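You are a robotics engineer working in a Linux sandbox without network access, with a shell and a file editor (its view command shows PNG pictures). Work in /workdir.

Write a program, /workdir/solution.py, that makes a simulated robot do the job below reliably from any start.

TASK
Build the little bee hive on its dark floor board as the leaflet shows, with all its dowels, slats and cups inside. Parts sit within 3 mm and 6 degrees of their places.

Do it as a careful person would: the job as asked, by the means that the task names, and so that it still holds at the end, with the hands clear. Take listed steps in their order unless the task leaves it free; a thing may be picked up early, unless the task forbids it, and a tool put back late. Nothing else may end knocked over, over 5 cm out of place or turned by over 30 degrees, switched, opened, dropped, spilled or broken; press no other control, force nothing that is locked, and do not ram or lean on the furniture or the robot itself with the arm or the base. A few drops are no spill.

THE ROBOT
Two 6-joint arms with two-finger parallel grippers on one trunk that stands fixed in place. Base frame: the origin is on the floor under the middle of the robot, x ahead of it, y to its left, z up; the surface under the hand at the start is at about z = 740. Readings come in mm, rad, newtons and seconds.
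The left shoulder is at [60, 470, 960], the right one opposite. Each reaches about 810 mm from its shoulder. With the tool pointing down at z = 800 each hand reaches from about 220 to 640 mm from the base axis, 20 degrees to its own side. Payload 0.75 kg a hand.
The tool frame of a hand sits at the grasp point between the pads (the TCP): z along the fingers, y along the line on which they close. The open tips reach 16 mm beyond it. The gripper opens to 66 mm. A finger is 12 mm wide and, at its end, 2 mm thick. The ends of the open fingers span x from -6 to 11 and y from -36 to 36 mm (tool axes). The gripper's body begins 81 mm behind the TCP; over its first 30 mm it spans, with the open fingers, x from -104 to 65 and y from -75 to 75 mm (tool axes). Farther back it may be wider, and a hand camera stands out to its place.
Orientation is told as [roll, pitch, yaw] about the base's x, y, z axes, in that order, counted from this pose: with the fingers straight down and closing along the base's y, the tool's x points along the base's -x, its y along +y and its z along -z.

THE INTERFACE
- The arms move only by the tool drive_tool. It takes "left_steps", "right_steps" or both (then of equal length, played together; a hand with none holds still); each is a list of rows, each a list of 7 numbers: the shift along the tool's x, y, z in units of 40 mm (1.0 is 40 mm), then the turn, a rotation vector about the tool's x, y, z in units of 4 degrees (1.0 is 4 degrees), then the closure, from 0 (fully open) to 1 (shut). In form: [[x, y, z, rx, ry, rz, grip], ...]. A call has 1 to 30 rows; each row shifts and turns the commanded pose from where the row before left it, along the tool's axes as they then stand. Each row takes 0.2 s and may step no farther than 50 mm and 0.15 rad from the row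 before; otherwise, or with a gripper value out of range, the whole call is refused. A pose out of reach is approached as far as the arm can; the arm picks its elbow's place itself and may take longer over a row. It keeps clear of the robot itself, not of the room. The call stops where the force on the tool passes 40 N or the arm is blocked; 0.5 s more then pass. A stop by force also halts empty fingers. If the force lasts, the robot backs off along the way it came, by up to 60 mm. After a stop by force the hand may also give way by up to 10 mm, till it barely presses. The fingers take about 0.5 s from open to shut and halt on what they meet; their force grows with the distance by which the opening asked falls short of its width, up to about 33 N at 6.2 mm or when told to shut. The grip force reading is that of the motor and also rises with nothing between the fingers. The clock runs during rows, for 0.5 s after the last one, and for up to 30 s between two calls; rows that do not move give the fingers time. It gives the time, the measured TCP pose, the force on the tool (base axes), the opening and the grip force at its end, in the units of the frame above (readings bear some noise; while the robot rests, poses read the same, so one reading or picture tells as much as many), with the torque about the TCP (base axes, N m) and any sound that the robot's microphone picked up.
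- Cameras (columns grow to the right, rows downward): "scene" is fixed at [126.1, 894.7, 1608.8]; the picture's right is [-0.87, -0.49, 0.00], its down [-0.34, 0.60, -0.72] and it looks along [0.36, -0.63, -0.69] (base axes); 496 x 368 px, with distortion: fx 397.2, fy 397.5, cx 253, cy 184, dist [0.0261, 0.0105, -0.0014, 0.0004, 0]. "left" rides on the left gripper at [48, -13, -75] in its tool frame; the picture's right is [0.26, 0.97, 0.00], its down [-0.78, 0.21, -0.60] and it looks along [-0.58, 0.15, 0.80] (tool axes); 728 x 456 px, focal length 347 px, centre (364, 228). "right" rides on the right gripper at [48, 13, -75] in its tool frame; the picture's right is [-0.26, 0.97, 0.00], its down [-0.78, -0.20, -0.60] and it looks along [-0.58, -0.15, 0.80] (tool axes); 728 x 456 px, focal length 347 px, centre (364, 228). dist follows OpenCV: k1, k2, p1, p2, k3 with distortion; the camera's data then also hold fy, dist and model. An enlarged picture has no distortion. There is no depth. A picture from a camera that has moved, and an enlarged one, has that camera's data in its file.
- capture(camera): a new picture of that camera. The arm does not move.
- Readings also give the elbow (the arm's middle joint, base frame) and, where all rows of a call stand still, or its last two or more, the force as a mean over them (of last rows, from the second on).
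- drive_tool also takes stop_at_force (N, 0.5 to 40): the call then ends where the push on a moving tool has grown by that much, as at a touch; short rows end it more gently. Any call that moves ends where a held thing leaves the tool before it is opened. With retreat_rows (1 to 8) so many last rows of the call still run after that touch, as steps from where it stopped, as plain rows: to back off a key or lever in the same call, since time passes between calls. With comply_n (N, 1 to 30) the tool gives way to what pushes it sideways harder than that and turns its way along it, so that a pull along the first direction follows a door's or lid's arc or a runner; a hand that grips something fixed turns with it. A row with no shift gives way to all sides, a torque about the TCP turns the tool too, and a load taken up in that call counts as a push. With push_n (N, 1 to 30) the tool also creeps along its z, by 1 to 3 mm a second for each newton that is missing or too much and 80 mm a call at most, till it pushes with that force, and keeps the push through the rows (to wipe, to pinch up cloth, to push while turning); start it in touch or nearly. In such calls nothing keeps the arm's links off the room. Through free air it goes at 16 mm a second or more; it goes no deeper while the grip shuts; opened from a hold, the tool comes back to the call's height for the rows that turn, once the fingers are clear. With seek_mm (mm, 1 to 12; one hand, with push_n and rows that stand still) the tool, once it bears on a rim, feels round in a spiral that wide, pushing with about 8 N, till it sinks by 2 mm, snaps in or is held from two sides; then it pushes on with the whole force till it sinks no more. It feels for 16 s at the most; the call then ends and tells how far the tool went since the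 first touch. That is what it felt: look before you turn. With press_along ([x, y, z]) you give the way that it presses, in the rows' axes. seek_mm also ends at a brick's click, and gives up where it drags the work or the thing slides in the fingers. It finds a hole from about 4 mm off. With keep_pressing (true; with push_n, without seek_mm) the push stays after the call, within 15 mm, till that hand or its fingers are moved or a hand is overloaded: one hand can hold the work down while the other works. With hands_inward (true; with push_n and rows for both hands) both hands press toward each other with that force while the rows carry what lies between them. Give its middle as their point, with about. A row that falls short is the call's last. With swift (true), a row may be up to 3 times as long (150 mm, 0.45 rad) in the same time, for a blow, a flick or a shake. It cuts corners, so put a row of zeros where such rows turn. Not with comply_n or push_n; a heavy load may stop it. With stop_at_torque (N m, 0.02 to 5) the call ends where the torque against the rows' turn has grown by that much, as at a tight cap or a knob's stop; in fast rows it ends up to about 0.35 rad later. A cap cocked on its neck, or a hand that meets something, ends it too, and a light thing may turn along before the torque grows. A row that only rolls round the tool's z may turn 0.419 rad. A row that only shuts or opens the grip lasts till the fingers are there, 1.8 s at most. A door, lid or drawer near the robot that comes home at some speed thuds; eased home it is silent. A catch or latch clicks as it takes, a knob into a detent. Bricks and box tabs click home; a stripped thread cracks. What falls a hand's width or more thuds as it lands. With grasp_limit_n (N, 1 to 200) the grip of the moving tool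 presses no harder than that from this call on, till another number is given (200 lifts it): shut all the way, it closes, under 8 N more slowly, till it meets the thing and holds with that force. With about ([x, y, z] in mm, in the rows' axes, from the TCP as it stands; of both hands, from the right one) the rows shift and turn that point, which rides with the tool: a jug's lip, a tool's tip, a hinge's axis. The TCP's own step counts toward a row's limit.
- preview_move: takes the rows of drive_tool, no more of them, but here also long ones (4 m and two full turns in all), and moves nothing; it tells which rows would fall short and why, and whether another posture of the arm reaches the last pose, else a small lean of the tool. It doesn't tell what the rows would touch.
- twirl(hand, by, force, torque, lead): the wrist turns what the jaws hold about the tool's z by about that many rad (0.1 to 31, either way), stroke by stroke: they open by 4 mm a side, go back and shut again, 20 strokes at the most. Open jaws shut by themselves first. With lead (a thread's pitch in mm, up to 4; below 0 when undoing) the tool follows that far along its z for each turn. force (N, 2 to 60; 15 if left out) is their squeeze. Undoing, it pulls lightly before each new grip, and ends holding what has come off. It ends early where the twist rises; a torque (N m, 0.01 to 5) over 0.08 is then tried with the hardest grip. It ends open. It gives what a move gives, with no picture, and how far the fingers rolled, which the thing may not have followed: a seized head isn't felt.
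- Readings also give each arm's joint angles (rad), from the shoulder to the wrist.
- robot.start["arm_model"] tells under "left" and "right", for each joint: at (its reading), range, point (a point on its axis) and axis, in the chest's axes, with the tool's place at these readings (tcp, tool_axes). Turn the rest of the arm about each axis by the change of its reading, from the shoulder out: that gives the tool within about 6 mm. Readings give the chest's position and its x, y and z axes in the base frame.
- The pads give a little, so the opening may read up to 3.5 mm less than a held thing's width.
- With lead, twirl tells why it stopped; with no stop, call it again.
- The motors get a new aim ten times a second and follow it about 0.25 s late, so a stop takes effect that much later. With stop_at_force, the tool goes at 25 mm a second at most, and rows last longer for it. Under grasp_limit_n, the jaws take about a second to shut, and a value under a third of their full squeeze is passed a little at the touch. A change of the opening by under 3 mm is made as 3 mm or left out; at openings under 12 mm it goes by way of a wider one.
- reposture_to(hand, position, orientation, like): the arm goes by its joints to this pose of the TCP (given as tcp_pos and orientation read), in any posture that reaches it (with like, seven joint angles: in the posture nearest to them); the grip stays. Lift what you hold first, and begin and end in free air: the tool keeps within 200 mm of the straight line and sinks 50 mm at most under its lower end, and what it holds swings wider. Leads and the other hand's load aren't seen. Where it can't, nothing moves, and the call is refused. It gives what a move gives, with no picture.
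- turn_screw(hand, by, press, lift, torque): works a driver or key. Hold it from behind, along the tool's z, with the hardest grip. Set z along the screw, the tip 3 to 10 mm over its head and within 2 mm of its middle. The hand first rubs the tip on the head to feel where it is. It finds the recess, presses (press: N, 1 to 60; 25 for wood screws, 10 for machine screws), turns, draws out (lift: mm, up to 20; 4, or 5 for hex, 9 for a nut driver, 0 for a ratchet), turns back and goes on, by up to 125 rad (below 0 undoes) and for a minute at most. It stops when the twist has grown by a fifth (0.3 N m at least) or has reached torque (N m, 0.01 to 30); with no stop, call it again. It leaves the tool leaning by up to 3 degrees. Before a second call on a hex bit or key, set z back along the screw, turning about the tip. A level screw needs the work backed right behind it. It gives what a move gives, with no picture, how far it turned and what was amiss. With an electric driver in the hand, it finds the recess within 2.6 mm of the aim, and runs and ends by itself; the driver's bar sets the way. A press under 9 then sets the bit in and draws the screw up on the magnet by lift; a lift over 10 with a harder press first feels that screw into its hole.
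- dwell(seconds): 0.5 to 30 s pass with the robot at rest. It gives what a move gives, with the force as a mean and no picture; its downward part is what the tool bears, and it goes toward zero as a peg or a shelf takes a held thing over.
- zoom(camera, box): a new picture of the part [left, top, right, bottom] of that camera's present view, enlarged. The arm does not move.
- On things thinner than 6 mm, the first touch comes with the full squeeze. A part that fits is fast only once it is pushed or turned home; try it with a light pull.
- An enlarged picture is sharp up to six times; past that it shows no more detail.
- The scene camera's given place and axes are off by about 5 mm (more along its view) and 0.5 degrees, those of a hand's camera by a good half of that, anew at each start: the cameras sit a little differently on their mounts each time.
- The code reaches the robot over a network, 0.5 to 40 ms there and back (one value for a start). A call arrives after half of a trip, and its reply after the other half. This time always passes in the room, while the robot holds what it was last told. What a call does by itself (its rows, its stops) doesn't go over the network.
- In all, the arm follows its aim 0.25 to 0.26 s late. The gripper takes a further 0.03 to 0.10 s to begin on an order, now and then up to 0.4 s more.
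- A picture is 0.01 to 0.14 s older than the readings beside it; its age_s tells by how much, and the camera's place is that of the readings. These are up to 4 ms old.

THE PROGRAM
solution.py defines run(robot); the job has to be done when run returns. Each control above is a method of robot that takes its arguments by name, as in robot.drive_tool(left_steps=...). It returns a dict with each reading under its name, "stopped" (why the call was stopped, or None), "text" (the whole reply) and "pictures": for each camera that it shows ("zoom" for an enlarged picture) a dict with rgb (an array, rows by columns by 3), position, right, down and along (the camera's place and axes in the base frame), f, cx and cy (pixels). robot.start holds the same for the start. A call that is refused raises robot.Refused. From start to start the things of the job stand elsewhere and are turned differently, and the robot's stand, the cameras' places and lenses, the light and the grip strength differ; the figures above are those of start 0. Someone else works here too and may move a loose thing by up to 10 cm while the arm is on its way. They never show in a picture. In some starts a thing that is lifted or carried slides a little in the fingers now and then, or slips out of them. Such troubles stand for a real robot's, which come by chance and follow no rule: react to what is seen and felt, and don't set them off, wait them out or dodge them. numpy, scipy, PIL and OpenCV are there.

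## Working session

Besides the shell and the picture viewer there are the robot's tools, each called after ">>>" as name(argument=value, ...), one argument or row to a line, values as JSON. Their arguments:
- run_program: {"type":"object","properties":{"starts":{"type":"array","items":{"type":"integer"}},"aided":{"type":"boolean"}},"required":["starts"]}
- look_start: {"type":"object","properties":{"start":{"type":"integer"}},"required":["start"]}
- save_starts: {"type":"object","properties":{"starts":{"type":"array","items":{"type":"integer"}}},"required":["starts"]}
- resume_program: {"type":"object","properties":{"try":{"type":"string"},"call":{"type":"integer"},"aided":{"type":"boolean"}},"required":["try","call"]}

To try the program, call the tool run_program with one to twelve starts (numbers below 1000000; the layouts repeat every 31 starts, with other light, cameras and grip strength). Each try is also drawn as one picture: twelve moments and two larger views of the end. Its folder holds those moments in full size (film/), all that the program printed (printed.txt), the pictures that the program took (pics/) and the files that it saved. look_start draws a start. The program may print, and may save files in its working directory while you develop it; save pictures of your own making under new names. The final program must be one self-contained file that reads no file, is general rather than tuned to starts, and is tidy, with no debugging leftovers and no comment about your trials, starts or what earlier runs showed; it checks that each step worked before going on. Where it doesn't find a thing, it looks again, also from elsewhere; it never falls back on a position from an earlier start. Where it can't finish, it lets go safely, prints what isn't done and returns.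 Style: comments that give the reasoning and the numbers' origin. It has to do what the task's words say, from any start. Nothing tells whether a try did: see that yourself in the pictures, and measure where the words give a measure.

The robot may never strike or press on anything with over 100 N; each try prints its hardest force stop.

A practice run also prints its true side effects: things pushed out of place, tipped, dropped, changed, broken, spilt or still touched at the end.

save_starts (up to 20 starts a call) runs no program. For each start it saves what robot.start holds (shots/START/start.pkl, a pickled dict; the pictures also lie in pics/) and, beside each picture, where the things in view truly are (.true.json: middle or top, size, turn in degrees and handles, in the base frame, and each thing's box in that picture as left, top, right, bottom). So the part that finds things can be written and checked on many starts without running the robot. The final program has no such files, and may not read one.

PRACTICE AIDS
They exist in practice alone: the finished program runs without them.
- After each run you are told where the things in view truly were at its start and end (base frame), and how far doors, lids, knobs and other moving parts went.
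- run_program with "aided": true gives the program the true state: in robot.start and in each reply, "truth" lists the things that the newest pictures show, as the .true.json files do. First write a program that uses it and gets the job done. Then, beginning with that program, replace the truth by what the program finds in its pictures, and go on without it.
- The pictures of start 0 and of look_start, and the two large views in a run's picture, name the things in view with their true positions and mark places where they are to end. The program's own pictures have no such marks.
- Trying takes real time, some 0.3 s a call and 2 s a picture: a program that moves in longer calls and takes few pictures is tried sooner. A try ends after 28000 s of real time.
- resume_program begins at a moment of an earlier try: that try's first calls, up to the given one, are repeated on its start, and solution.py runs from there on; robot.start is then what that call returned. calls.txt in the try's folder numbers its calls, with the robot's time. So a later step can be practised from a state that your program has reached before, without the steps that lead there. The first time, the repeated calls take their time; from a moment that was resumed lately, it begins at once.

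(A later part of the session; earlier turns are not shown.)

View /workdir/view/a.png

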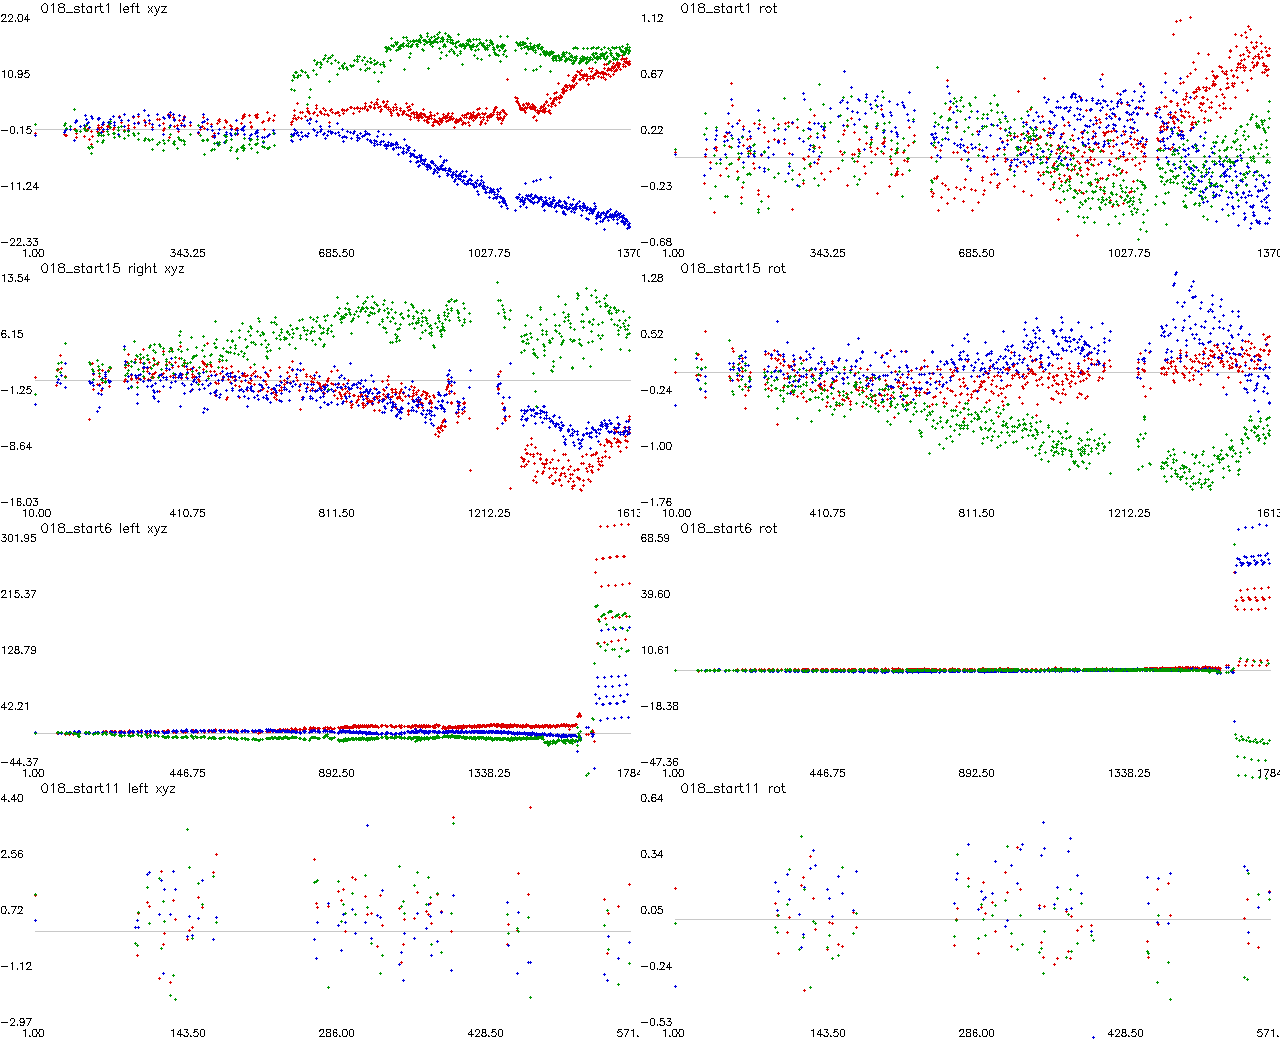

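```bash
cd /workdir; ls; wc -l src/*.py tools/*.py; cat src/a_base.py src/f_arm.py
```

```text
old
pics
runs
shots
solution.py
src
start0
tools
view
   106 src/a_base.py
   101 src/b_belief.py
   236 src/c_shapes.py
   218 src/d_vision.py
    87 src/e_hunt.py
   320 src/f_arm.py
   115 src/g_bench.py
   216 src/h_plan.py
   251 src/i_skills.py
   244 src/j_job.py
    15 tools/armfit.py
     3 tools/build.py
    18 tools/cam.py
    10 tools/dbg.py
    84 tools/dev.py
    34 tools/dry.py
  1915 tools/hive.py
    30 tools/kin.py
    28 tools/lagdata.py
    21 tools/meas.py
    17 tools/mont.py
    21 tools/notes.py
    23 tools/plan_test.py
    15 tools/plot.py
    15 tools/plot2.py
    40 tools/pshapes.py
    32 tools/replay.py
    20 tools/shapefit.py
    23 tools/survey_test.py
    62 tools/tourfit.py
  4320 total
"""Builds the little bee hive in the order of its leaflet.

The arms are soft and their readings are some degrees off, so everything is done by sight.  Every
picture is matched with the edges of the known parts; that corrects one joint estimate of the
arms' errors, the cameras' mounts and the parts' places.  A planner picks the hand and the grasp
for each part, and hands it on by way of the table where one grasp can't do both ends.

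Units are mm, rad and N.  A pose is a 4 x 4 matrix, in the base frame unless said otherwise.
"""
import itertools
import time

import cv2
import numpy as np
from scipy.spatial import ConvexHull
from scipy.spatial.transform import Rotation

cv2.setNumThreads(1)
inv, norm, rad = np.linalg.inv, np.linalg.norm, np.radians

TABLE = 740.0                       # height of the table, from the task
UP = np.array([0.0, 0.0, 1.0])
SIDE = {"left": -1, "right": 1}     # the left arm is the mirror image of the right one


class Trouble(Exception):
    """A step didn't work; the text says how."""


# ---------------------------------------------------------------------------------------------
# Poses.  A twist is six numbers: a shift and a rotation vector.
# ---------------------------------------------------------------------------------------------

def rot(axis, angle):
    """Rotation about the x, y or z axis (0, 1, 2); the angle may be an array."""
    angle = np.asarray(angle, float)
    i, j = (axis + 1) % 3, (axis + 2) % 3
    R = np.zeros(angle.shape + (3, 3))
    R[..., axis, axis] = 1
    R[..., i, i] = R[..., j, j] = np.cos(angle)
    R[..., j, i] = np.sin(angle)
    R[..., i, j] = -R[..., j, i]
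    return R


def pose(R=np.eye(3), p=(0, 0, 0)):
    R, p = np.asarray(R, float), np.asarray(p, float)
    T = np.zeros(np.broadcast_shapes(R.shape[:-2], p.shape[:-1]) + (4, 4))
    T[..., :3, :3], T[..., :3, 3], T[..., 3, 3] = R, p, 1
    return T


def shift(x=0.0, y=0.0, z=0.0):
    return pose(p=np.stack(np.broadcast_arrays(x, y, z), -1))


def turn(axis, angle):
    return pose(rot(axis, angle))


def upright(x, y, z, yaw=0.0):
    return shift(x, y, z) @ turn(2, yaw)


def yaw_of(T):
    return np.arctan2(T[..., 1, 0] - T[..., 0, 1], T[..., 0, 0] + T[..., 1, 1])


def lean_of(T):
    return np.arccos(np.clip(T[..., 2, 2], -1, 1))


def apply(T, points):
    return np.asarray(points, float) @ np.swapaxes(T[..., :3, :3], -1, -2) + (
        T[:3, 3] if T.ndim == 2 else T[..., None, :3, 3])


def twist(x):
    x = np.asarray(x, float)
    return pose(cv2.Rodrigues(x[3:].copy())[0], x[:3])


def between(A, B):
    """The shift and the rotation vector, in base axes, that take pose A to pose B."""
    return np.r_[B[:3, 3] - A[:3, 3], Rotation.from_matrix(B[:3, :3] @ A[:3, :3].T).as_rotvec()]


def untwist(T):
    return between(np.eye(4), T)


def moved(T, x):
    """T shifted, and turned about its own origin, by the twist x in base axes."""
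    return pose(twist(x)[:3, :3] @ T[:3, :3], T[:3, 3] + x[:3])


def adjoint(T):
    """Takes a small twist in the frame T to the same motion in the frame that T is given in."""
    R = T[:3, :3]
    return np.block([[R, np.cross(T[:3, 3], R, axis=0)], [np.zeros((3, 3)), R]])


def spread(shift_mm, turn_deg):
    """Six standard deviations; each argument is one number or one for each of x, y, z."""
    return np.r_[np.broadcast_to(shift_mm, 3), rad(np.broadcast_to(turn_deg, 3))].astype(float)


# ---------------------------------------------------------------------------------------------
# The arms.  Link lengths and joint ranges are those of robot.start["arm_model"].
# ---------------------------------------------------------------------------------------------

UPPER_ARM, FOREARM, HAND = np.array([59.55, 0, 300]), 300.0, 199.7
DOWN = np.diag([-1.0, 1.0, -1.0])       # the tool's axes with the fingers straight down
# Only one posture is used: elbow up and short of stretched (0.2), wrist bent down.
LOWEST = np.array([-2.2, -1.2, 0.36, -2.6, 0.25, -2.9])
HIGHEST = np.array([2.2, 1.215, 2.6, 2.6, 2.1, 2.9])


def shoulder(hand):
    return shift(60, -470 * SIDE[hand], 960)


def chain(hand, q):
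    """The tool's pose on the shoulder, and each joint's axis and a point on it."""
    s, q = SIDE[hand], np.transpose(q)
    upper = rot(2, s * q[0]) @ rot(1, q[1])
    fore = upper @ rot(1, q[2])
    bent = fore @ rot(2, s * q[3]) @ rot(1, q[4])
    elbow = upper @ UPPER_ARM
    wrist = elbow + FOREARM * fore[..., 2]
    axes = [s * UP + 0 * elbow, upper[..., 1], fore[..., 1], s * fore[..., 2], bent[..., 1], s * bent[..., 2]]
    points = [0 * elbow, 0 * elbow, elbow, wrist, wrist, wrist]
    return pose(bent @ rot(2, s * q[5]), wrist + HAND * bent[..., 2]), np.array(axes), np.array(points)


def joint_jacobian(hand, q):
    """The tool's shift and turn, in base axes, for a turn of each joint."""
    T, axes, points = chain(hand, q)
    return np.c_[np.cross(axes, T[:3, 3] - points), axes].T


def solve(hand, T):
    """The joint angles for tool poses on the shoulder; out of reach, the elbow is stretched."""
    s, upper, kink = SIDE[hand], norm(UPPER_ARM), np.arctan2(UPPER_ARM[0], UPPER_ARM[2])
    w = T[..., :3, 3] - HAND * T[..., :3, 2]
    waist = np.arctan2(w[..., 1], w[..., 0])
    bend = np.arccos(np.clip(((w * w).sum(-1) - upper ** 2 - FOREARM ** 2) / (2 * upper * FOREARM), -1, 0.997))
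    lift = np.arctan2(norm(w[..., :2], axis=-1), w[..., 2]) - kink - np.arctan2(
        FOREARM * np.sin(bend), upper + FOREARM * np.cos(bend))
    M = np.swapaxes(rot(2, waist) @ rot(1, lift + bend + kink), -1, -2) @ T[..., :3, :3]
    return np.stack([s * waist, lift, bend + kink, s * np.arctan2(M[..., 1, 2], M[..., 0, 2]),
                     np.arccos(np.clip(M[..., 2, 2], -1, 1)), s * np.arctan2(M[..., 2, 1], -M[..., 2, 0])], -1)


def slack(q):
    """How far, in rad, the joints are from the nearest end of the range in use."""
    return np.minimum(q - LOWEST, HIGHEST - q).min(-1)


def pointing(heading, tilt):
    """The tool's axes with the fingers tilted from straight down toward the heading."""
    return rot(2, heading) @ rot(1, -np.asarray(tilt)) @ DOWN


class Links(Frame):
    """The arm from the shoulder to the tool.  Its local is the joints' offsets from their readings."""

    def __init__(self, belief, base, hand):
        # Seen against the parts, the wrist's readings are off by some degrees, the others by under one.
        super().__init__(belief, base, np.zeros(6), rad([0.8, 0.5, 0.6, 3, 3.5, 3.5]))
        self.hand, self.q = hand, None

    def stepped(self, step):
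        return self.local if step is None else self.local + step[self.index]

    def on_parent(self, step):
        return chain(self.hand, self.q + self.stepped(step))[0]

    def own_jacobian(self):
        _, axes, points = chain(self.hand, self.q + self.local)
        return adjoint(self.parent.T) @ np.c_[np.cross(points, axes), axes].T


# The gripper in its tool frame, measured in pictures of it; a finger's y counts from its face.
TIP_X, TIP_Z = 2.9, 16.0                # the middle of a fingertip's edge, which is 9.5 mm long
FINGER = [np.array([(-1.9, 0.2, 16), (7.6, 0.2, 16), (7.6, 2.9, 16), (-1.9, 2.9, 16), (18.5, 4, -36),
                    (18.5, 24, -36), (-20.5, 5, -36), (-20.5, 24, -36)]),
          np.array([(x, y, z) for x, z in ((18, -36), (26, -42), (29.5, -50), (27, -58), (20, -75),
                                           (-20, -36), (-28, -54), (-24, -75)) for y in (4.5, 26)])]
BODY = [np.array(list(itertools.product(*sides)), float) for sides in (
    ((-32, 32), (-76, 76), (-108, -70)),        # the rail
    ((25, 68), (-28, 28), (-92, -66)),          # the camera
    ((-106, -25), (-28, 28), (-145, -95)),      # the housing opposite it
    ((-34, 34), (-34, 34), (-240, -100)))]      # the wrist
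FULL_GAP = 66.0


def fingers(gap):
    return [(piece + [0, gap / 2, 0]) * [1, k, 1] for k in (-1, 1) for piece in FINGER]


def finger_edges(gap):
    s = Shape()
    for k in (-1, 1):
        y = gap / 2 + 0.2
        s.line((-1.9, k * y, 16), (7.6, k * y, 16))
        s.line((-1.9, k * y, 16), (-19.7, k * (y + 4.9), -34))
        s.line((7.6, k * (y + 2.9), 16), (13.9, k * (y + 15.2), -14))
    return s


class Lag:
    """By how much an arm's joints fall behind their aims, learnt as it moves (a Kalman filter).

    The unknowns, six of each: how far the commanded pose is from the one kept count of, the joints'
    softness (rad for each N m), their friction (rad), and a rest that holds only near one posture.
    The first values were fitted to the readings of this kind of arm.
    """

    REST = rad([0.08, 0.1, 0.1, 0.05, 0.05, 0.05])
    SCATTER = spread(0.8, 0.11)         # every row that moves is aimed amiss by about this much

    def __init__(self, hand):
        self.hand, self.origin = hand, np.zeros(3)
        self.x = rad([*[0] * 6, 0, 0.16, 0.15, 1, 0.8, 1, 0.27, 0.25, 0.33, 0.12, 0.07, 0.24, *[0] * 6])
        self.P = np.diag(rad([*[0] * 6, 0, 0.015, 0.025, 0.12, 0.15, 0, 0.07, 0.05, 0.08, 0.04, 0.04, 0.06,
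                              *np.degrees(self.REST)]) ** 2)

    def forget(self, which, keep, sigma):
        self.x[which] *= keep
        self.P[which] *= keep
        self.P[:, which] *= keep
        self.P[which, which] += np.diag(sigma ** 2 * (1 - keep ** 2))

    def restart(self, aim, sigma):
        """The commanded pose has been set anew, to within sigma of aim."""
        self.origin = aim[:3, 3]
        self.forget(slice(0, 6), 0, sigma)

    def terms(self, q, way, loads=()):
        """The lag for each unknown.  way is 1, -1 or 0 (at rest) for each joint; a load is a mass
        in kg and its place in the tool frame."""
        T, axes, points = chain(self.hand, q)
        masses = [(1, 0.8, 0.68 * points[2]), (2, 0.73, 0.38 * points[2] + 0.62 * points[3])]
        masses += [(5, kg, apply(T, at)) for kg, at in [(0.77, (-8, 0, -135)), *loads]]
        torque = sum((np.cross(at - points, -9.81e-3 * kg * UP) * axes).sum(1) * (np.arange(6) <= last)
                     for last, kg, at in masses)
        friction = 1 + np.abs(torque) * [0, 0.26, 0.09, 0.5, 0.7, 0]        # it grows with the load
        offset = np.linalg.solve(joint_jacobian(self.hand, q), adjoint(pose(p=self.origin - T[:3, 3])))
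        return np.c_[offset, np.diag(torque), np.diag(-way * friction), np.eye(6)]

    def learn(self, q, terms, miss, doubt):
        """Takes in by how much the joints missed q.  A miss far out of the usual, as when the hand
        has met something, counts for little."""
        scatter = np.linalg.solve(joint_jacobian(self.hand, q), np.diag(self.SCATTER))
        S = terms @ self.P @ terms.T + scatter @ scatter.T + np.diag(doubt ** 2)
        gain = self.P @ terms.T @ inv(S) / max(1, miss @ np.linalg.solve(S, miss) / 20) ** 2
        self.x, self.P = self.x + gain @ miss, self.P - gain @ terms @ self.P


class Arm:
    """Moves one arm, in terms of where its tool truly is.

    The motors are aimed past the wanted angles by what the joints will lag: the sag under the
    arm's weight, and the friction against the way each joint turns.
    """

    WANDER = spread(0.45, 0.13)         # what the offsets of base and joints leave unexplained

    def __init__(self, robot, belief, hand):
        self.robot, self.belief, self.hand, s = robot, belief, hand, SIDE[hand]
        self.base = Frame(belief, None, shoulder(hand), spread([12, 4, 1.5], [0.3, 0.3, 0]))
        self.links = Links(belief, self.base, hand)
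        self.tool = Frame(belief, self.links, np.eye(4), self.WANDER)
        mount = pose(rot(2, rad(90 + 14.85 * s)) @ rot(0, rad(-36.65)), (48.3, 12.6 * s, -74.9))
        self.camera = Frame(belief, self.tool, mount, spread([2, 2, 5], 0.3))
        self.tips = Part(belief, "fingers", self.tool, np.eye(4), spread(0, 0))
        self.held, self.load, self.grip, self.lag, self.open_view = None, 0.0, 0.0, Lag(hand), None
        self.note(robot.start)
        self.wanted, self.way = self.q, np.zeros(6, int)
        # At the start the arm hangs under its commanded pose by its sag, less what friction bears.
        self.aim = chain(hand, self.q - 0.83 * self.terms(self.q) @ self.lag.x)[0]
        self.lag.restart(self.aim, spread(1, 0.1))

    @property
    def aligned(self):
        """Whether pictures have told how far the wrist's readings are off."""
        return self.belief.P[self.links.index, self.links.index].diagonal().max() < rad(1) ** 2

    def note(self, reply):
        """Takes in the readings.  The joint angles come in coarse steps, so the pose refines them."""
        h = self.hand
        q = np.delete(reply[h + "_joint angles"], 2)
        read = pose(Rotation.from_euler("xyz", reply[h + "_orientation"]).as_matrix() @ DOWN, reply[h + "_tcp_pos"])
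        noise = spread(0.1, 0.05)
        J = joint_jacobian(h, q) / noise[:, None]
        miss = between(shoulder(h) @ chain(h, q)[0], read) / noise
        self.q = q + np.linalg.solve(J.T @ J + np.eye(6) / 0.001 ** 2, J.T @ miss)
        self.gap, self.force = reply[h + "_finger_gap"], np.array(reply[h + "_wrist_force"])
        self.suppose(self.q)

    def suppose(self, q):
        """Sets the frames to these readings.  What wanders is forgotten over about half a rad."""
        if self.links.q is not None:
            self.belief.fade(self.tool, np.exp(-2 * norm(q - self.links.q)), self.WANDER)
        self.links.q = q

    def joints_for(self, T):
        """The readings at which the tool truly is at T."""
        return solve(self.hand, inv(self.base.T) @ T @ inv(self.tool.local)) - self.links.local

    def tool_at(self, q):
        return self.base.T @ chain(self.hand, q + self.links.local)[0] @ self.tool.local

    def terms(self, q, push=0.0):
        loads = [(self.load - push / 9.81, apply(self.held.local, (0, 0, 20)))] if self.held else []
        return self.lag.terms(q, self.way, loads)

    def drive(self, aims):
        """Sends the motors through these joint angles, one to a row (0.2 s)."""
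        rows = []
        for q in aims:
            step = between(self.aim, chain(self.hand, q)[0])
            pieces = int(max(norm(step[:3]) / 48, norm(step[3:]) / 0.145)) + 1      # a row's limits
            for _ in range(pieces):
                before, self.aim = self.aim, moved(self.aim, step / pieces)
                rows.append([*map(float, untwist(inv(before) @ self.aim) / spread(40, 4)), self.grip])
        for k in range(0, len(rows), 30):
            self.send(rows[k:k + 30])

    def send(self, rows, **options):
        reply = self.robot.drive_tool(**{self.hand + "_steps": rows}, **options)
        self.note(reply)
        if reply["stopped"]:        # the robot then takes the measured pose for the commanded one
            self.aim, self.wanted, self.way = chain(self.hand, self.q)[0], self.q, 0 * self.way
            self.lag.restart(self.aim, spread(5, 0.7))
            raise Trouble("the %s arm was stopped: %s" % (self.hand, reply["stopped"]))

    def follow(self, path, push=0.0, onward=False):
        """Moves through these readings, one to a row, while the held part presses down with push.
        With onward it carries on from where the last move was to end, not from where it did, and so
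        leaves joints alone that needn't turn."""
        self.lag.forget(slice(18, 24), np.exp(-2 * norm(path[-1] - self.wanted)), Lag.REST)
        last, aims = self.wanted if onward else self.q, []
        for q in path:
            turning = np.abs(q - last) > rad(0.1)
            self.way = np.where(turning, np.sign(q - last), self.way).astype(int)
            last = np.where(turning, q, last)
            aims.append(q - self.terms(q, push) @ self.lag.x)
        self.wanted = path[-1]
        self.drive(aims)
        move_note(self, path, aims, push, onward)

    def fly(self, path, onward=False):
        """Moves through free air, and learns from where it ends.  A joint that hardly turned may have
        stuck anywhere within its friction, and one that ended fast hasn't settled."""
        steps = np.diff([self.q, *path], axis=0)
        self.follow(path, onward=onward)
        idle = steps[-3:].sum(0) * self.way < rad(0.7)
        doubt = rad(0.06) + idle * rad([0.2, 0.5, 0.4, 0.15, 0.1, 0.25]) + 0.04 * np.abs(steps[-1])
        self.lag.learn(self.wanted, self.terms(self.wanted), self.q - self.wanted, doubt)

    def rows_between(self, a, b, pace):
        """Readings on a straight line from a to b, about pace mm of the hand's way apart, eased."""
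        step = joint_jacobian(self.hand, (a + b) / 2) @ (b - a)
        count = int(max(norm(step[:3]), 300 * norm(step[3:]), 200 * np.abs(b - a).max()) / pace) + 1
        s = np.linspace(0, 1, count + 1 + (count > 2))[1:]
        return a + (0.5 * s + 0.25 - 0.25 * np.cos(np.pi * s))[:, None] * (b - a)

    def line(self, start, end, pace):
        """Readings that take the tool on a straight line between two poses, about pace mm apart."""
        step = between(start, end)
        count = int(max(norm(step[:3]), 150 * norm(step[3:])) / pace) + 1
        path = self.joints_for(np.array([moved(start, step * k / count) for k in range(1, count + 1)]))
        if slack(path).min() < -0.17 or np.abs(path[0] - self.q).max() > 1:
            note("reach", self.q, path)
            raise Trouble("the %s arm can't reach there" % self.hand)
        return path

    def go(self, T, pace=15):
        self.fly(self.line(self.tool.T, T, pace))

    def approach(self, T):
        """Comes to T from a little above, to about a mm.  Small steps
        stick, so every joint turns by a degree or more, the way it will turn on going farther down;
        the others' ways are picked so that the hand comes in as steeply as it can."""
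        q = self.joints_for(T)
        down = q - self.joints_for(shift(z=12) @ T)
        ways = np.array(list(itertools.product((-1, 1), repeat=6)))
        ways = ways[((ways * down > 0) | (np.abs(down) < rad(0.3))).all(1)]
        steps = ways * np.maximum(np.abs(down), rad([0.8, 0.8, 0.8, 1.3, 1.3, 1.3]))
        motion = steps @ joint_jacobian(self.hand, q)[:3].T
        step = steps[np.argmin(norm(motion[:, :2], axis=1) + 0.5 * motion[:, 2] - 0.3 * ways @ self.way)]
        self.fly(q - np.array([1, 1, 0.6, 0.25, 0])[:, None] * step)

    def polar(self, inward, radius, z, tilt):
        """A tool pose by its angle from straight ahead (degrees, toward the other arm) and its tilt."""
        heading = rad(inward) * SIDE[self.hand]
        return pose(pointing(heading, rad(tilt)), apply(shoulder(self.hand) @ turn(2, heading), (radius, 0, z - 960)))

    def ask_gap(self, gap):
        self.grip = float(np.clip(1 - gap / FULL_GAP, 0, 1))

    def set_grip(self, gap, **options):
        self.ask_gap(gap)
        self.send([[0] * 6 + [self.grip]], **options)

    def picture(self, masked=True):
        """A view from the hand's camera.  It is up to 0.14 s old, so the arm first comes to rest."""
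        time.sleep(0.3)
        view = View(self.robot.capture(camera=self.hand)["pictures"][self.hand], self)
        for piece in fingers(self.gap) if masked else ():
            view.paint_robot(apply(inv(self.camera.local), piece), view.f / 110)
        if masked and self.gap > FULL_GAP - 2:
            self.open_view = view       # tells what the open fingers hide
        return view

    def find_mount(self):
        """The camera sits some mm off its told place; its own view of the fingers tells how."""
        for gap in (FULL_GAP, 30, 12, FULL_GAP):
            self.set_grip(gap)
            self.tips.shape = finger_edges(self.gap)
            fit = Fit(self.picture(masked=False), [self.tips])
            if fit.quality()[0] > 0.6:
                fit.accept()
```

```bash
cd /workdir; cat src/b_belief.py src/c_shapes.py
```

```text
# ---------------------------------------------------------------------------------------------
# What is known: a tree of frames whose errors share one covariance (a Kalman filter)
# ---------------------------------------------------------------------------------------------

class Belief:
    def __init__(self):
        self.frames, self.P = [], np.zeros((0, 0))

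    def add(self, frame, sigma):
        n = len(self.P)
        self.frames.append(frame)
        self.P = np.pad(self.P, (0, 6))
        self.P[n:, n:] = np.diag(sigma ** 2)
        return slice(n, n + 6)

    def save(self):
        return self.P.copy(), [(frame, frame.parent, frame.local) for frame in self.frames]

    def restore(self, saved):
        self.P, self.frames = saved[0].copy(), [entry[0] for entry in saved[1]]
        for frame, frame.parent, frame.local in saved[1]:
            pass

    def correct(self, step, gained):
        for frame in self.frames:
            frame.local = frame.stepped(step)
        self.P = self.P - gained
        self.P = (self.P + self.P.T) / 2

    def jacobian(self, frame, reference, about):
        """How the errors move the frame against the reference, as a twist in the frame about."""
        J = frame.jacobian() - (reference.jacobian() if reference else 0)
        return adjoint(inv(about)) @ J

    def doubt(self, frame, reference, about):
        J = self.jacobian(frame, reference, about)
        return np.sqrt(np.maximum(((J @ self.P) * J).sum(1), 0))

    def tie(self, frame, reference, about, miss, sigma):
        """Takes in that the frame lies off its estimate by the twist miss, within sigma."""
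        known = np.isfinite(sigma)
        J = self.jacobian(frame, reference, about)[known]
        gain = self.P @ J.T @ inv(J @ self.P @ J.T + np.diag(sigma[known] ** 2))
        self.correct(gain @ miss[known], gain @ J @ self.P)

    def loosen(self, frame, sigma, about=None):
        """Allows that the frame has moved by so much (in the frame about, else its own)."""
        L = np.diag(sigma) if about is None else adjoint(inv(frame.T) @ about) * sigma
        self.P[frame.index, frame.index] += L @ L.T

    def fade(self, frame, keep, sigma):
        """Keeps only a share of what is known of a frame that is sigma off its parent."""
        frame.local = twist(keep * untwist(frame.local))
        self.P[frame.index] *= keep
        self.P[:, frame.index] *= keep
        self.loosen(frame, sigma * np.sqrt(1 - keep ** 2))

    def attach(self, frame, parent):
        """From now on the frame rides with this parent (None: the room)."""
        T = frame.T
        J = self.jacobian(frame, parent, T)
        self.P[frame.index] = J @ self.P
        self.P[:, frame.index] = self.P @ J.T
        frame.parent, frame.local = parent, inv(parent.T) @ T if parent else T

    def put(self, frame, parent, local, sigma):
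        """Forgets where the frame was and takes it to be at local on the parent."""
        self.fade(frame, 0, sigma)
        frame.parent, frame.local = parent, local


class Frame:
    """A pose on its parent; its error is a twist in its own axes."""

    def __init__(self, belief, parent, local, sigma):
        self.belief, self.parent, self.local = belief, parent, local
        self.index = belief.add(self, sigma)

    @property
    def T(self):
        return self.pose()

    def stepped(self, step):
        return self.local if step is None else self.local @ twist(step[self.index])

    def on_parent(self, step):
        return self.stepped(step)

    def pose(self, step=None):
        """The pose, if the errors of all frames were as in step."""
        return self.parent.pose(step) @ self.on_parent(step) if self.parent else self.on_parent(step)

    def own_jacobian(self):
        return adjoint(self.T)

    def jacobian(self):
        J = self.parent.jacobian() if self.parent else np.zeros((6, len(self.belief.P)))
        J[:, self.index] = self.own_jacobian()
        return J


# ---------------------------------------------------------------------------------------------
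# The parts.  Each part's frame is as it sits in the finished hive: the origin is under its
# middle, x points to the back, z up.  Sizes were measured in enlarged pictures.
# ---------------------------------------------------------------------------------------------

# Colours as log(red / green), log(blue / green) and log brightness, each less that of the grey
# table: the mean and the spread that they show in pictures.
PAINTS = dict(
    wood=((0.26, -0.30, 0.0), (0.07, 0.06, 0.35)), dark=((0.28, -0.20, -0.18), (0.06, 0.07, 0.35)),
    pale=((0.12, -0.24, 0.15), (0.06, 0.07, 0.35)), bamboo=((0.0, -0.37, 0.2), (0.08, 0.12, 0.35)),
    blue=((-0.5, 0.47, -0.4), (0.2, 0.17, 0.6)), yellow=((0.15, -1.05, -0.25), (0.1, 0.35, 0.6)),
    white=((-0.02, 0.04, 0.1), (0.06, 0.06, 0.4)), green=((-0.57, -0.34, -0.25), (0.15, 0.15, 0.6)),
    red=((0.9, -0.11, -0.55), (0.22, 0.15, 0.6)), orange=((0.5, -0.9, -0.55), (0.15, 0.33, 0.7)),
    brown=((0.33, -0.11, -0.5), (0.07, 0.07, 0.35)), paper=((-0.02, 0.04, 0.45), (0.06, 0.06, 0.2)))


def grid(x0, x1, y0, y1, z0, z1, pitch):
    """Points that fill a block, a face or a line, at most pitch apart."""
    axes = [np.linspace(a, b, int(np.ceil(abs(b - a) / pitch)) + 1) for a, b in ((x0, x1), (y0, y1), (z0, z1))]
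    return np.stack(np.meshgrid(*axes), -1).reshape(-1, 3)


def square(x, y, z, pitch):
    """Points on the level outline of a rectangle that reaches x and y from the middle."""
    return np.vstack([grid(*sides, z, z, pitch) for k in (-1, 1)
                      for sides in ((-x, x, k * y, k * y), (k * x, k * x, -y, y))])


def ring(r, z, count):
    a = np.arange(count) * 2 * np.pi / count
    return np.c_[r * np.cos(a), r * np.sin(a), z + 0 * a]


class Shape:
    """A part's sharp edges (as points 1 mm apart), its colours and its bulk (blocks and barrels)."""

    def __init__(self):
        self.points, self.tangents = np.zeros((0, 3)), np.zeros((0, 3))
        self.marks = np.zeros(0, bool)      # edges that tell the part's front from its other sides
        self.small = np.zeros(0, bool)      # holes, notches and the like
        self.blocks, self.barrels = np.zeros((0, 2, 3)), []
        self.pieces = []                    # the corners of each block and barrel
        self.cloud = np.zeros((0, 3))       # points all over the underside
        self.skin = []                      # paint, points, their normal or None, weight

    def paint(self, name, points, normal=None, weight=1.0):
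        """Points of this colour; with a weight below 0, points beside the part that aren't."""
        self.skin.append((name, points, normal, weight))
        return self

    def add(self, points, tangents, mark):
        self.points = np.vstack([self.points, points])
        self.tangents = np.vstack([self.tangents, np.broadcast_to(tangents, points.shape)])
        self.marks = np.r_[self.marks, np.full(len(points), mark)]
        self.small = np.r_[self.small, np.full(len(points), len(points) < 50)]
        return self

    def line(self, a, b, mark=False):
        a, b = np.array(a, float), np.array(b, float)
        length = norm(b - a)
        along = np.arange(1.0, length - 0.9)            # corners are rounded: leave them out
        return self.add(a + along[:, None] * (b - a) / length, (b - a) / length, mark)

    def outline(self, corners, mark=False):
        for a, b in zip(corners, corners[1:] + corners[:1]):
            self.line(a, b, mark)
        return self

    def rect(self, x0, x1, y0, y1, z, mark=False):
        return self.outline([(x0, y0, z), (x1, y0, z), (x1, y1, z), (x0, y1, z)], mark)

    def circle(self, centre, r, mark=False, axis=2):
        out = np.roll(ring(1, 0, max(int(2 * np.pi * r), 48)), axis - 2, axis=1)
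        return self.add(centre + r * out, np.cross(np.eye(3)[axis], out), mark)

    def wires(self, x0, x1, y0, y1, z0, z1, mark=False):
        for x, y in itertools.product((x0, x1), (y0, y1)):
            self.line((x, y, z0), (x, y, z1), mark)
        return self.rect(x0, x1, y0, y1, z0, mark).rect(x0, x1, y0, y1, z1, mark)

    def bulk(self, x0, x1, y0, y1, z0, z1):
        self.blocks = np.concatenate([self.blocks, [np.sort([(x0, y0, z0), (x1, y1, z1)], 0)]])
        self.pieces.append(grid(x0, x1, y0, y1, z0, z1, 1000))
        self.cloud = np.vstack([self.cloud, grid(x0, x1, y0, y1, z0, z0, 12)])
        return self

    def block(self, *sides, mark=False):
        return self.bulk(*sides).wires(*sides, mark=mark)

    def barrel(self, r, z0, z1):
        self.barrels.append((r, z0, z1))
        self.pieces.append(np.vstack([ring(r, z0, 12), ring(r, z1, 12)]))
        self.cloud = np.vstack([self.cloud, ring(r, z0, 8)])
        return self

    def edges(self, eye):
        """Points and tangents of all edges, with the outlines of round things as seen from eye."""
        points, tangents = [self.points], [self.tangents]
        for r, z0, z1 in self.barrels:
            z = np.arange(z0 + 0.5, z1, 0.7)
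            half = np.arccos(min(r / max(norm(eye[:2]), 1e-6), 1))
            for a in np.arctan2(eye[1], eye[0]) + np.array([-half, half]):
                points.append(np.c_[r * np.cos(a) + 0 * z, r * np.sin(a) + 0 * z, z])
                tangents.append(np.tile(UP, (len(z), 1)))
        extra = (0, sum(map(len, points[1:])))
        return (np.vstack(points), np.vstack(tangents), np.pad(self.marks, extra),
                np.pad(self.small, extra, constant_values=True))

    def hides(self, points, eye, slack=0.35):
        """Which points have this shape between them and the eye (all in the shape's frame)."""
        ray = eye - points
        ray[np.abs(ray) < 1e-9] = 1e-9
        hidden = np.zeros(len(points), bool)
        if len(self.blocks):
            sides = self.blocks + np.array([slack, -slack])[:, None]
            t = (sides[:, :, None] - points) / ray
            enter, leave = t.min(1).max(-1), t.max(1).min(-1)
            hidden |= (np.maximum(enter, 0) < np.minimum(leave, 1)).any(0)
        for r, z0, z1 in self.barrels:
            t = np.clip((np.array([[z0 + slack], [z1 - slack]]) - points[:, 2]) / ray[:, 2], 0, 1)
            nearest = -(points[:, :2] * ray[:, :2]).sum(1) / (ray[:, :2] ** 2).sum(1)
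            nearest = np.clip(nearest, t.min(0), t.max(0))
            hidden |= (t[0] != t[1]) & (norm(points[:, :2] + nearest[:, None] * ray[:, :2], axis=1) < r - slack)
        return hidden


FLOOR_H, NEST_H, BROOD_H, HONEY_H = 30.0, 60.0, 50.0, 45.0
HOLES, HOLE_R = [(-45, 70), (-45, -70)], 5.4        # for the dowels, alike on all three levels
NOTCHES = (36, 0, -36)                              # for the slats, in the nest box
CUP_SEATS, HONEY_FLOOR = [(-12, 27), (-12, -27)], 12.0
LID_PLUG, LID_TOP = 6.0, 22.0


def box_shape(height, colour, notches=()):
    """A frame, 160 mm square, of 20 mm walls."""
    s = Shape().wires(-80, 80, -80, 80, 0, height)
    s.paint("wood", square(73, 73, height, 18)).paint("wood", square(88, 88, height, 22), weight=-0.6)
    for k in (-1, 1):
        s.bulk(60 * k, 80 * k, -80, 80, 0, height).bulk(-80, 80, 60 * k, 80 * k, 0, height)
        s.paint(colour, grid(80 * k, 80 * k, -66, 66, 12, height - 12, 40), (k, 0, 0), 0.5)
        s.paint(colour, grid(-66, 66, 80 * k, 80 * k, 12, height - 12, 40), (0, k, 0), 0.5)
    wall = [(60, 60)]
    for y in notches:
        wall += [(60, y + 6.5), (70.7, y + 6.5), (70.7, y - 6.5), (60, y - 6.5)]
    wall.append((60, -60))
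    return s.outline([(k * x, k * y, height) for k in (1, -1) for x, y in wall])


def make_shapes():
    floor = Shape().block(-110, 95, -100, 100, 0, FLOOR_H)
    nest = box_shape(NEST_H, "blue", NOTCHES).rect(-60, 60, -60, 60, 0).circle((-80, 0, 21.6), 4.5, True, axis=0)
    brood = box_shape(BROOD_H, "yellow").rect(-60, 60, -60, 60, 0)
    for shape, top in ((floor, FLOOR_H), (nest, NEST_H), (brood, BROOD_H)):
        for x, y in HOLES:
            shape.circle((x, y, top), HOLE_R, mark=True)
    honey = box_shape(HONEY_H, "white").bulk(-60, 60, -60, 60, 0, HONEY_FLOOR).rect(42.5, 52, -45, 45, HONEY_FLOOR, True)
    for x, y in CUP_SEATS:
        honey.circle((x, y, HONEY_FLOOR), 15, mark=True)
    lid = Shape().block(-80, 80, -80, 80, LID_PLUG, LID_TOP).bulk(-60, 60, -60, 60, 0, LID_PLUG)
    lid.circle((0, 0, LID_TOP), 7.5)
    tray = Shape().block(-40, 40, -90, 90, 0, 18).rect(-2.7, 2.7, -74.5, -34.5, 18, mark=True)
    rest = Shape()
    for k in (-1, 1):
        nest.block(-90, -86, k * 13.7, k * 26.3, 0, 30, mark=True).bulk(-86, -80, k * 20.5, k * 26.3, 0, 30)
        lid.block(k * 41.5, k * 58.5, -69.5, 69.5, LID_TOP, 39, mark=True)
        rest.block(k * 40, k * 50, -60, 60, 0, 12)
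        for y in (-0.5, 35, 70.5):
            tray.circle((k * 20, y, 18), HOLE_R, mark=True)
    plate = Shape().block(-2.5, 2.5, -20, 20, 0, 50).bulk(-17.5, -2.5, -4, 4, 14, 22)
    plate.circle((-17.5, 0, 18), 5, mark=True, axis=0).circle((-2.5, 0, 18), 5, mark=True, axis=0)
    dowel = Shape().barrel(5, 3, 27).circle((0, 0, 30), 3.3).circle((0, 0, 0), 3.3)
    cup = Shape().barrel(14, 0, 26).circle((0, 0, 0), 14).circle((0, 0, 26), 14).circle((0, 0, 26), 12)
    bung = Shape().barrel(7, 0, 14).barrel(12, 15, 26).circle((0, 0, 0), 7)
    bung.circle((0, 0, 15), 11.8).circle((0, 0, 27), 11.3)
    slat = Shape().block(-70, 70, -6, 6, 0, 8)
    leaflet = Shape().outline([(0, -212.5, 0), (0, 212.5, 0), (142, 212.5, 265), (142, -212.5, 265)])
    for x in range(0, 142, 8):
        leaflet.bulk(x, 200, -212, 212, x * 1.87, (x + 8) * 1.87)
    for colour, sides in (("green", (14, 32, -160, -122)), ("paper", (3, 3, -205, 205)),
                          ("paper", (136, 136, -205, 40)), ("paper", (10, 130, 208, 208))):
        leaflet.paint(colour, grid(*sides, 0, 0, 14) @ [[1, 0, 1.87], [0, 1, 0], [0, 0, 0]], (-0.88, 0, 0.47))
    for shape, colour, inside, beside in (
            (floor, "dark", grid(-102, 87, -92, 92, 30, 30, 32), square(112, 110, 15, 28) - [7.5, 0, 0]),
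            (lid, "green", grid(-72, 72, -72, 72, 22, 22, 25), square(92, 92, 14, 24)),
            (tray, "pale", grid(-33, 33, -83, 83, 18, 18, 24), square(50, 100, 9, 20)),
            (slat, "bamboo", grid(-65, 65, 0, 0, 7, 7, 10), square(80, 15, 4, 20)),
            (plate, "red", grid(0, 0, -15, 15, 6, 44, 10), square(0, 27, 25, 54)),
            (cup, "orange", np.vstack([ring(10, 10, 6), ring(10, 22, 6)]), ring(28, 13, 8)),
            (bung, "brown", np.vstack([ring(7, 18, 6), ring(7, 26, 6)]), ring(22, 20, 8)),
            (dowel, "pale", grid(0, 0, 0, 0, 5, 27, 4), ring(12, 20, 8))):
        shape.paint(colour, inside).paint(colour, beside, weight=-0.7)
    return dict(floor=floor, nest=nest, brood=brood, honey=honey, lid=lid, plate=plate, dowel=dowel, cup=cup,
                bung=bung, slat=slat, tray=tray, rest=rest, leaflet=leaflet)


SHAPES = make_shapes()


class Part(Frame):
    def __init__(self, belief, kind, parent, local, sigma):
        super().__init__(belief, parent, local, sigma)
        self.kind, self.shape = kind, SHAPES.get(kind)
        self.built = kind == "floor"    # belongs to the hive
        self.lost = False               # isn't where it is believed to be


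def pieces_of(parts):
    return [apply(T, piece) for part in parts for T in [part.T] for piece in part.shape.pieces]


class Relief:
    """How high things stand, as a map with a pixel to the mm.  The hand always comes from above,
    so where it clears this map it also clears all on its way down."""

    CORNER, SIZE = np.array([0, -900]), np.array([1150, 1950])

    def __init__(self, pieces):
        self.pieces, self.maps = sorted(pieces, key=lambda piece: piece[:, 2].max()), {}

    def height(self, points, margin=0):
        """The highest top within margin mm of each point."""
        if margin not in self.maps:
            image = self.maps[margin] = np.full(self.SIZE[::-1], TABLE, np.float32)
            for piece in self.pieces:
                hull = cv2.convexHull(np.round(piece[:, :2] - self.CORNER).astype(np.int32))
                cv2.fillConvexPoly(image, hull, piece[:, 2].max())
                cv2.polylines(image, [hull], True, piece[:, 2].max(), max(2 * margin, 1))
        ij = np.clip(points[..., :2] - self.CORNER + 0.5, 0, self.SIZE - 1).astype(np.int32)
        return self.maps[margin][ij[..., 1], ij[..., 0]]

    def headroom(self, T, cloud, margin):
        """For each pose, how far the cloud is above all that lies within margin mm of it."""
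        room = [(points[..., 2] - self.height(points, margin)).min(-1)
                for k in range(0, len(T), 500) for points in [apply(T[k:k + 500], cloud)]]
        return np.concatenate(room or [[]])
```

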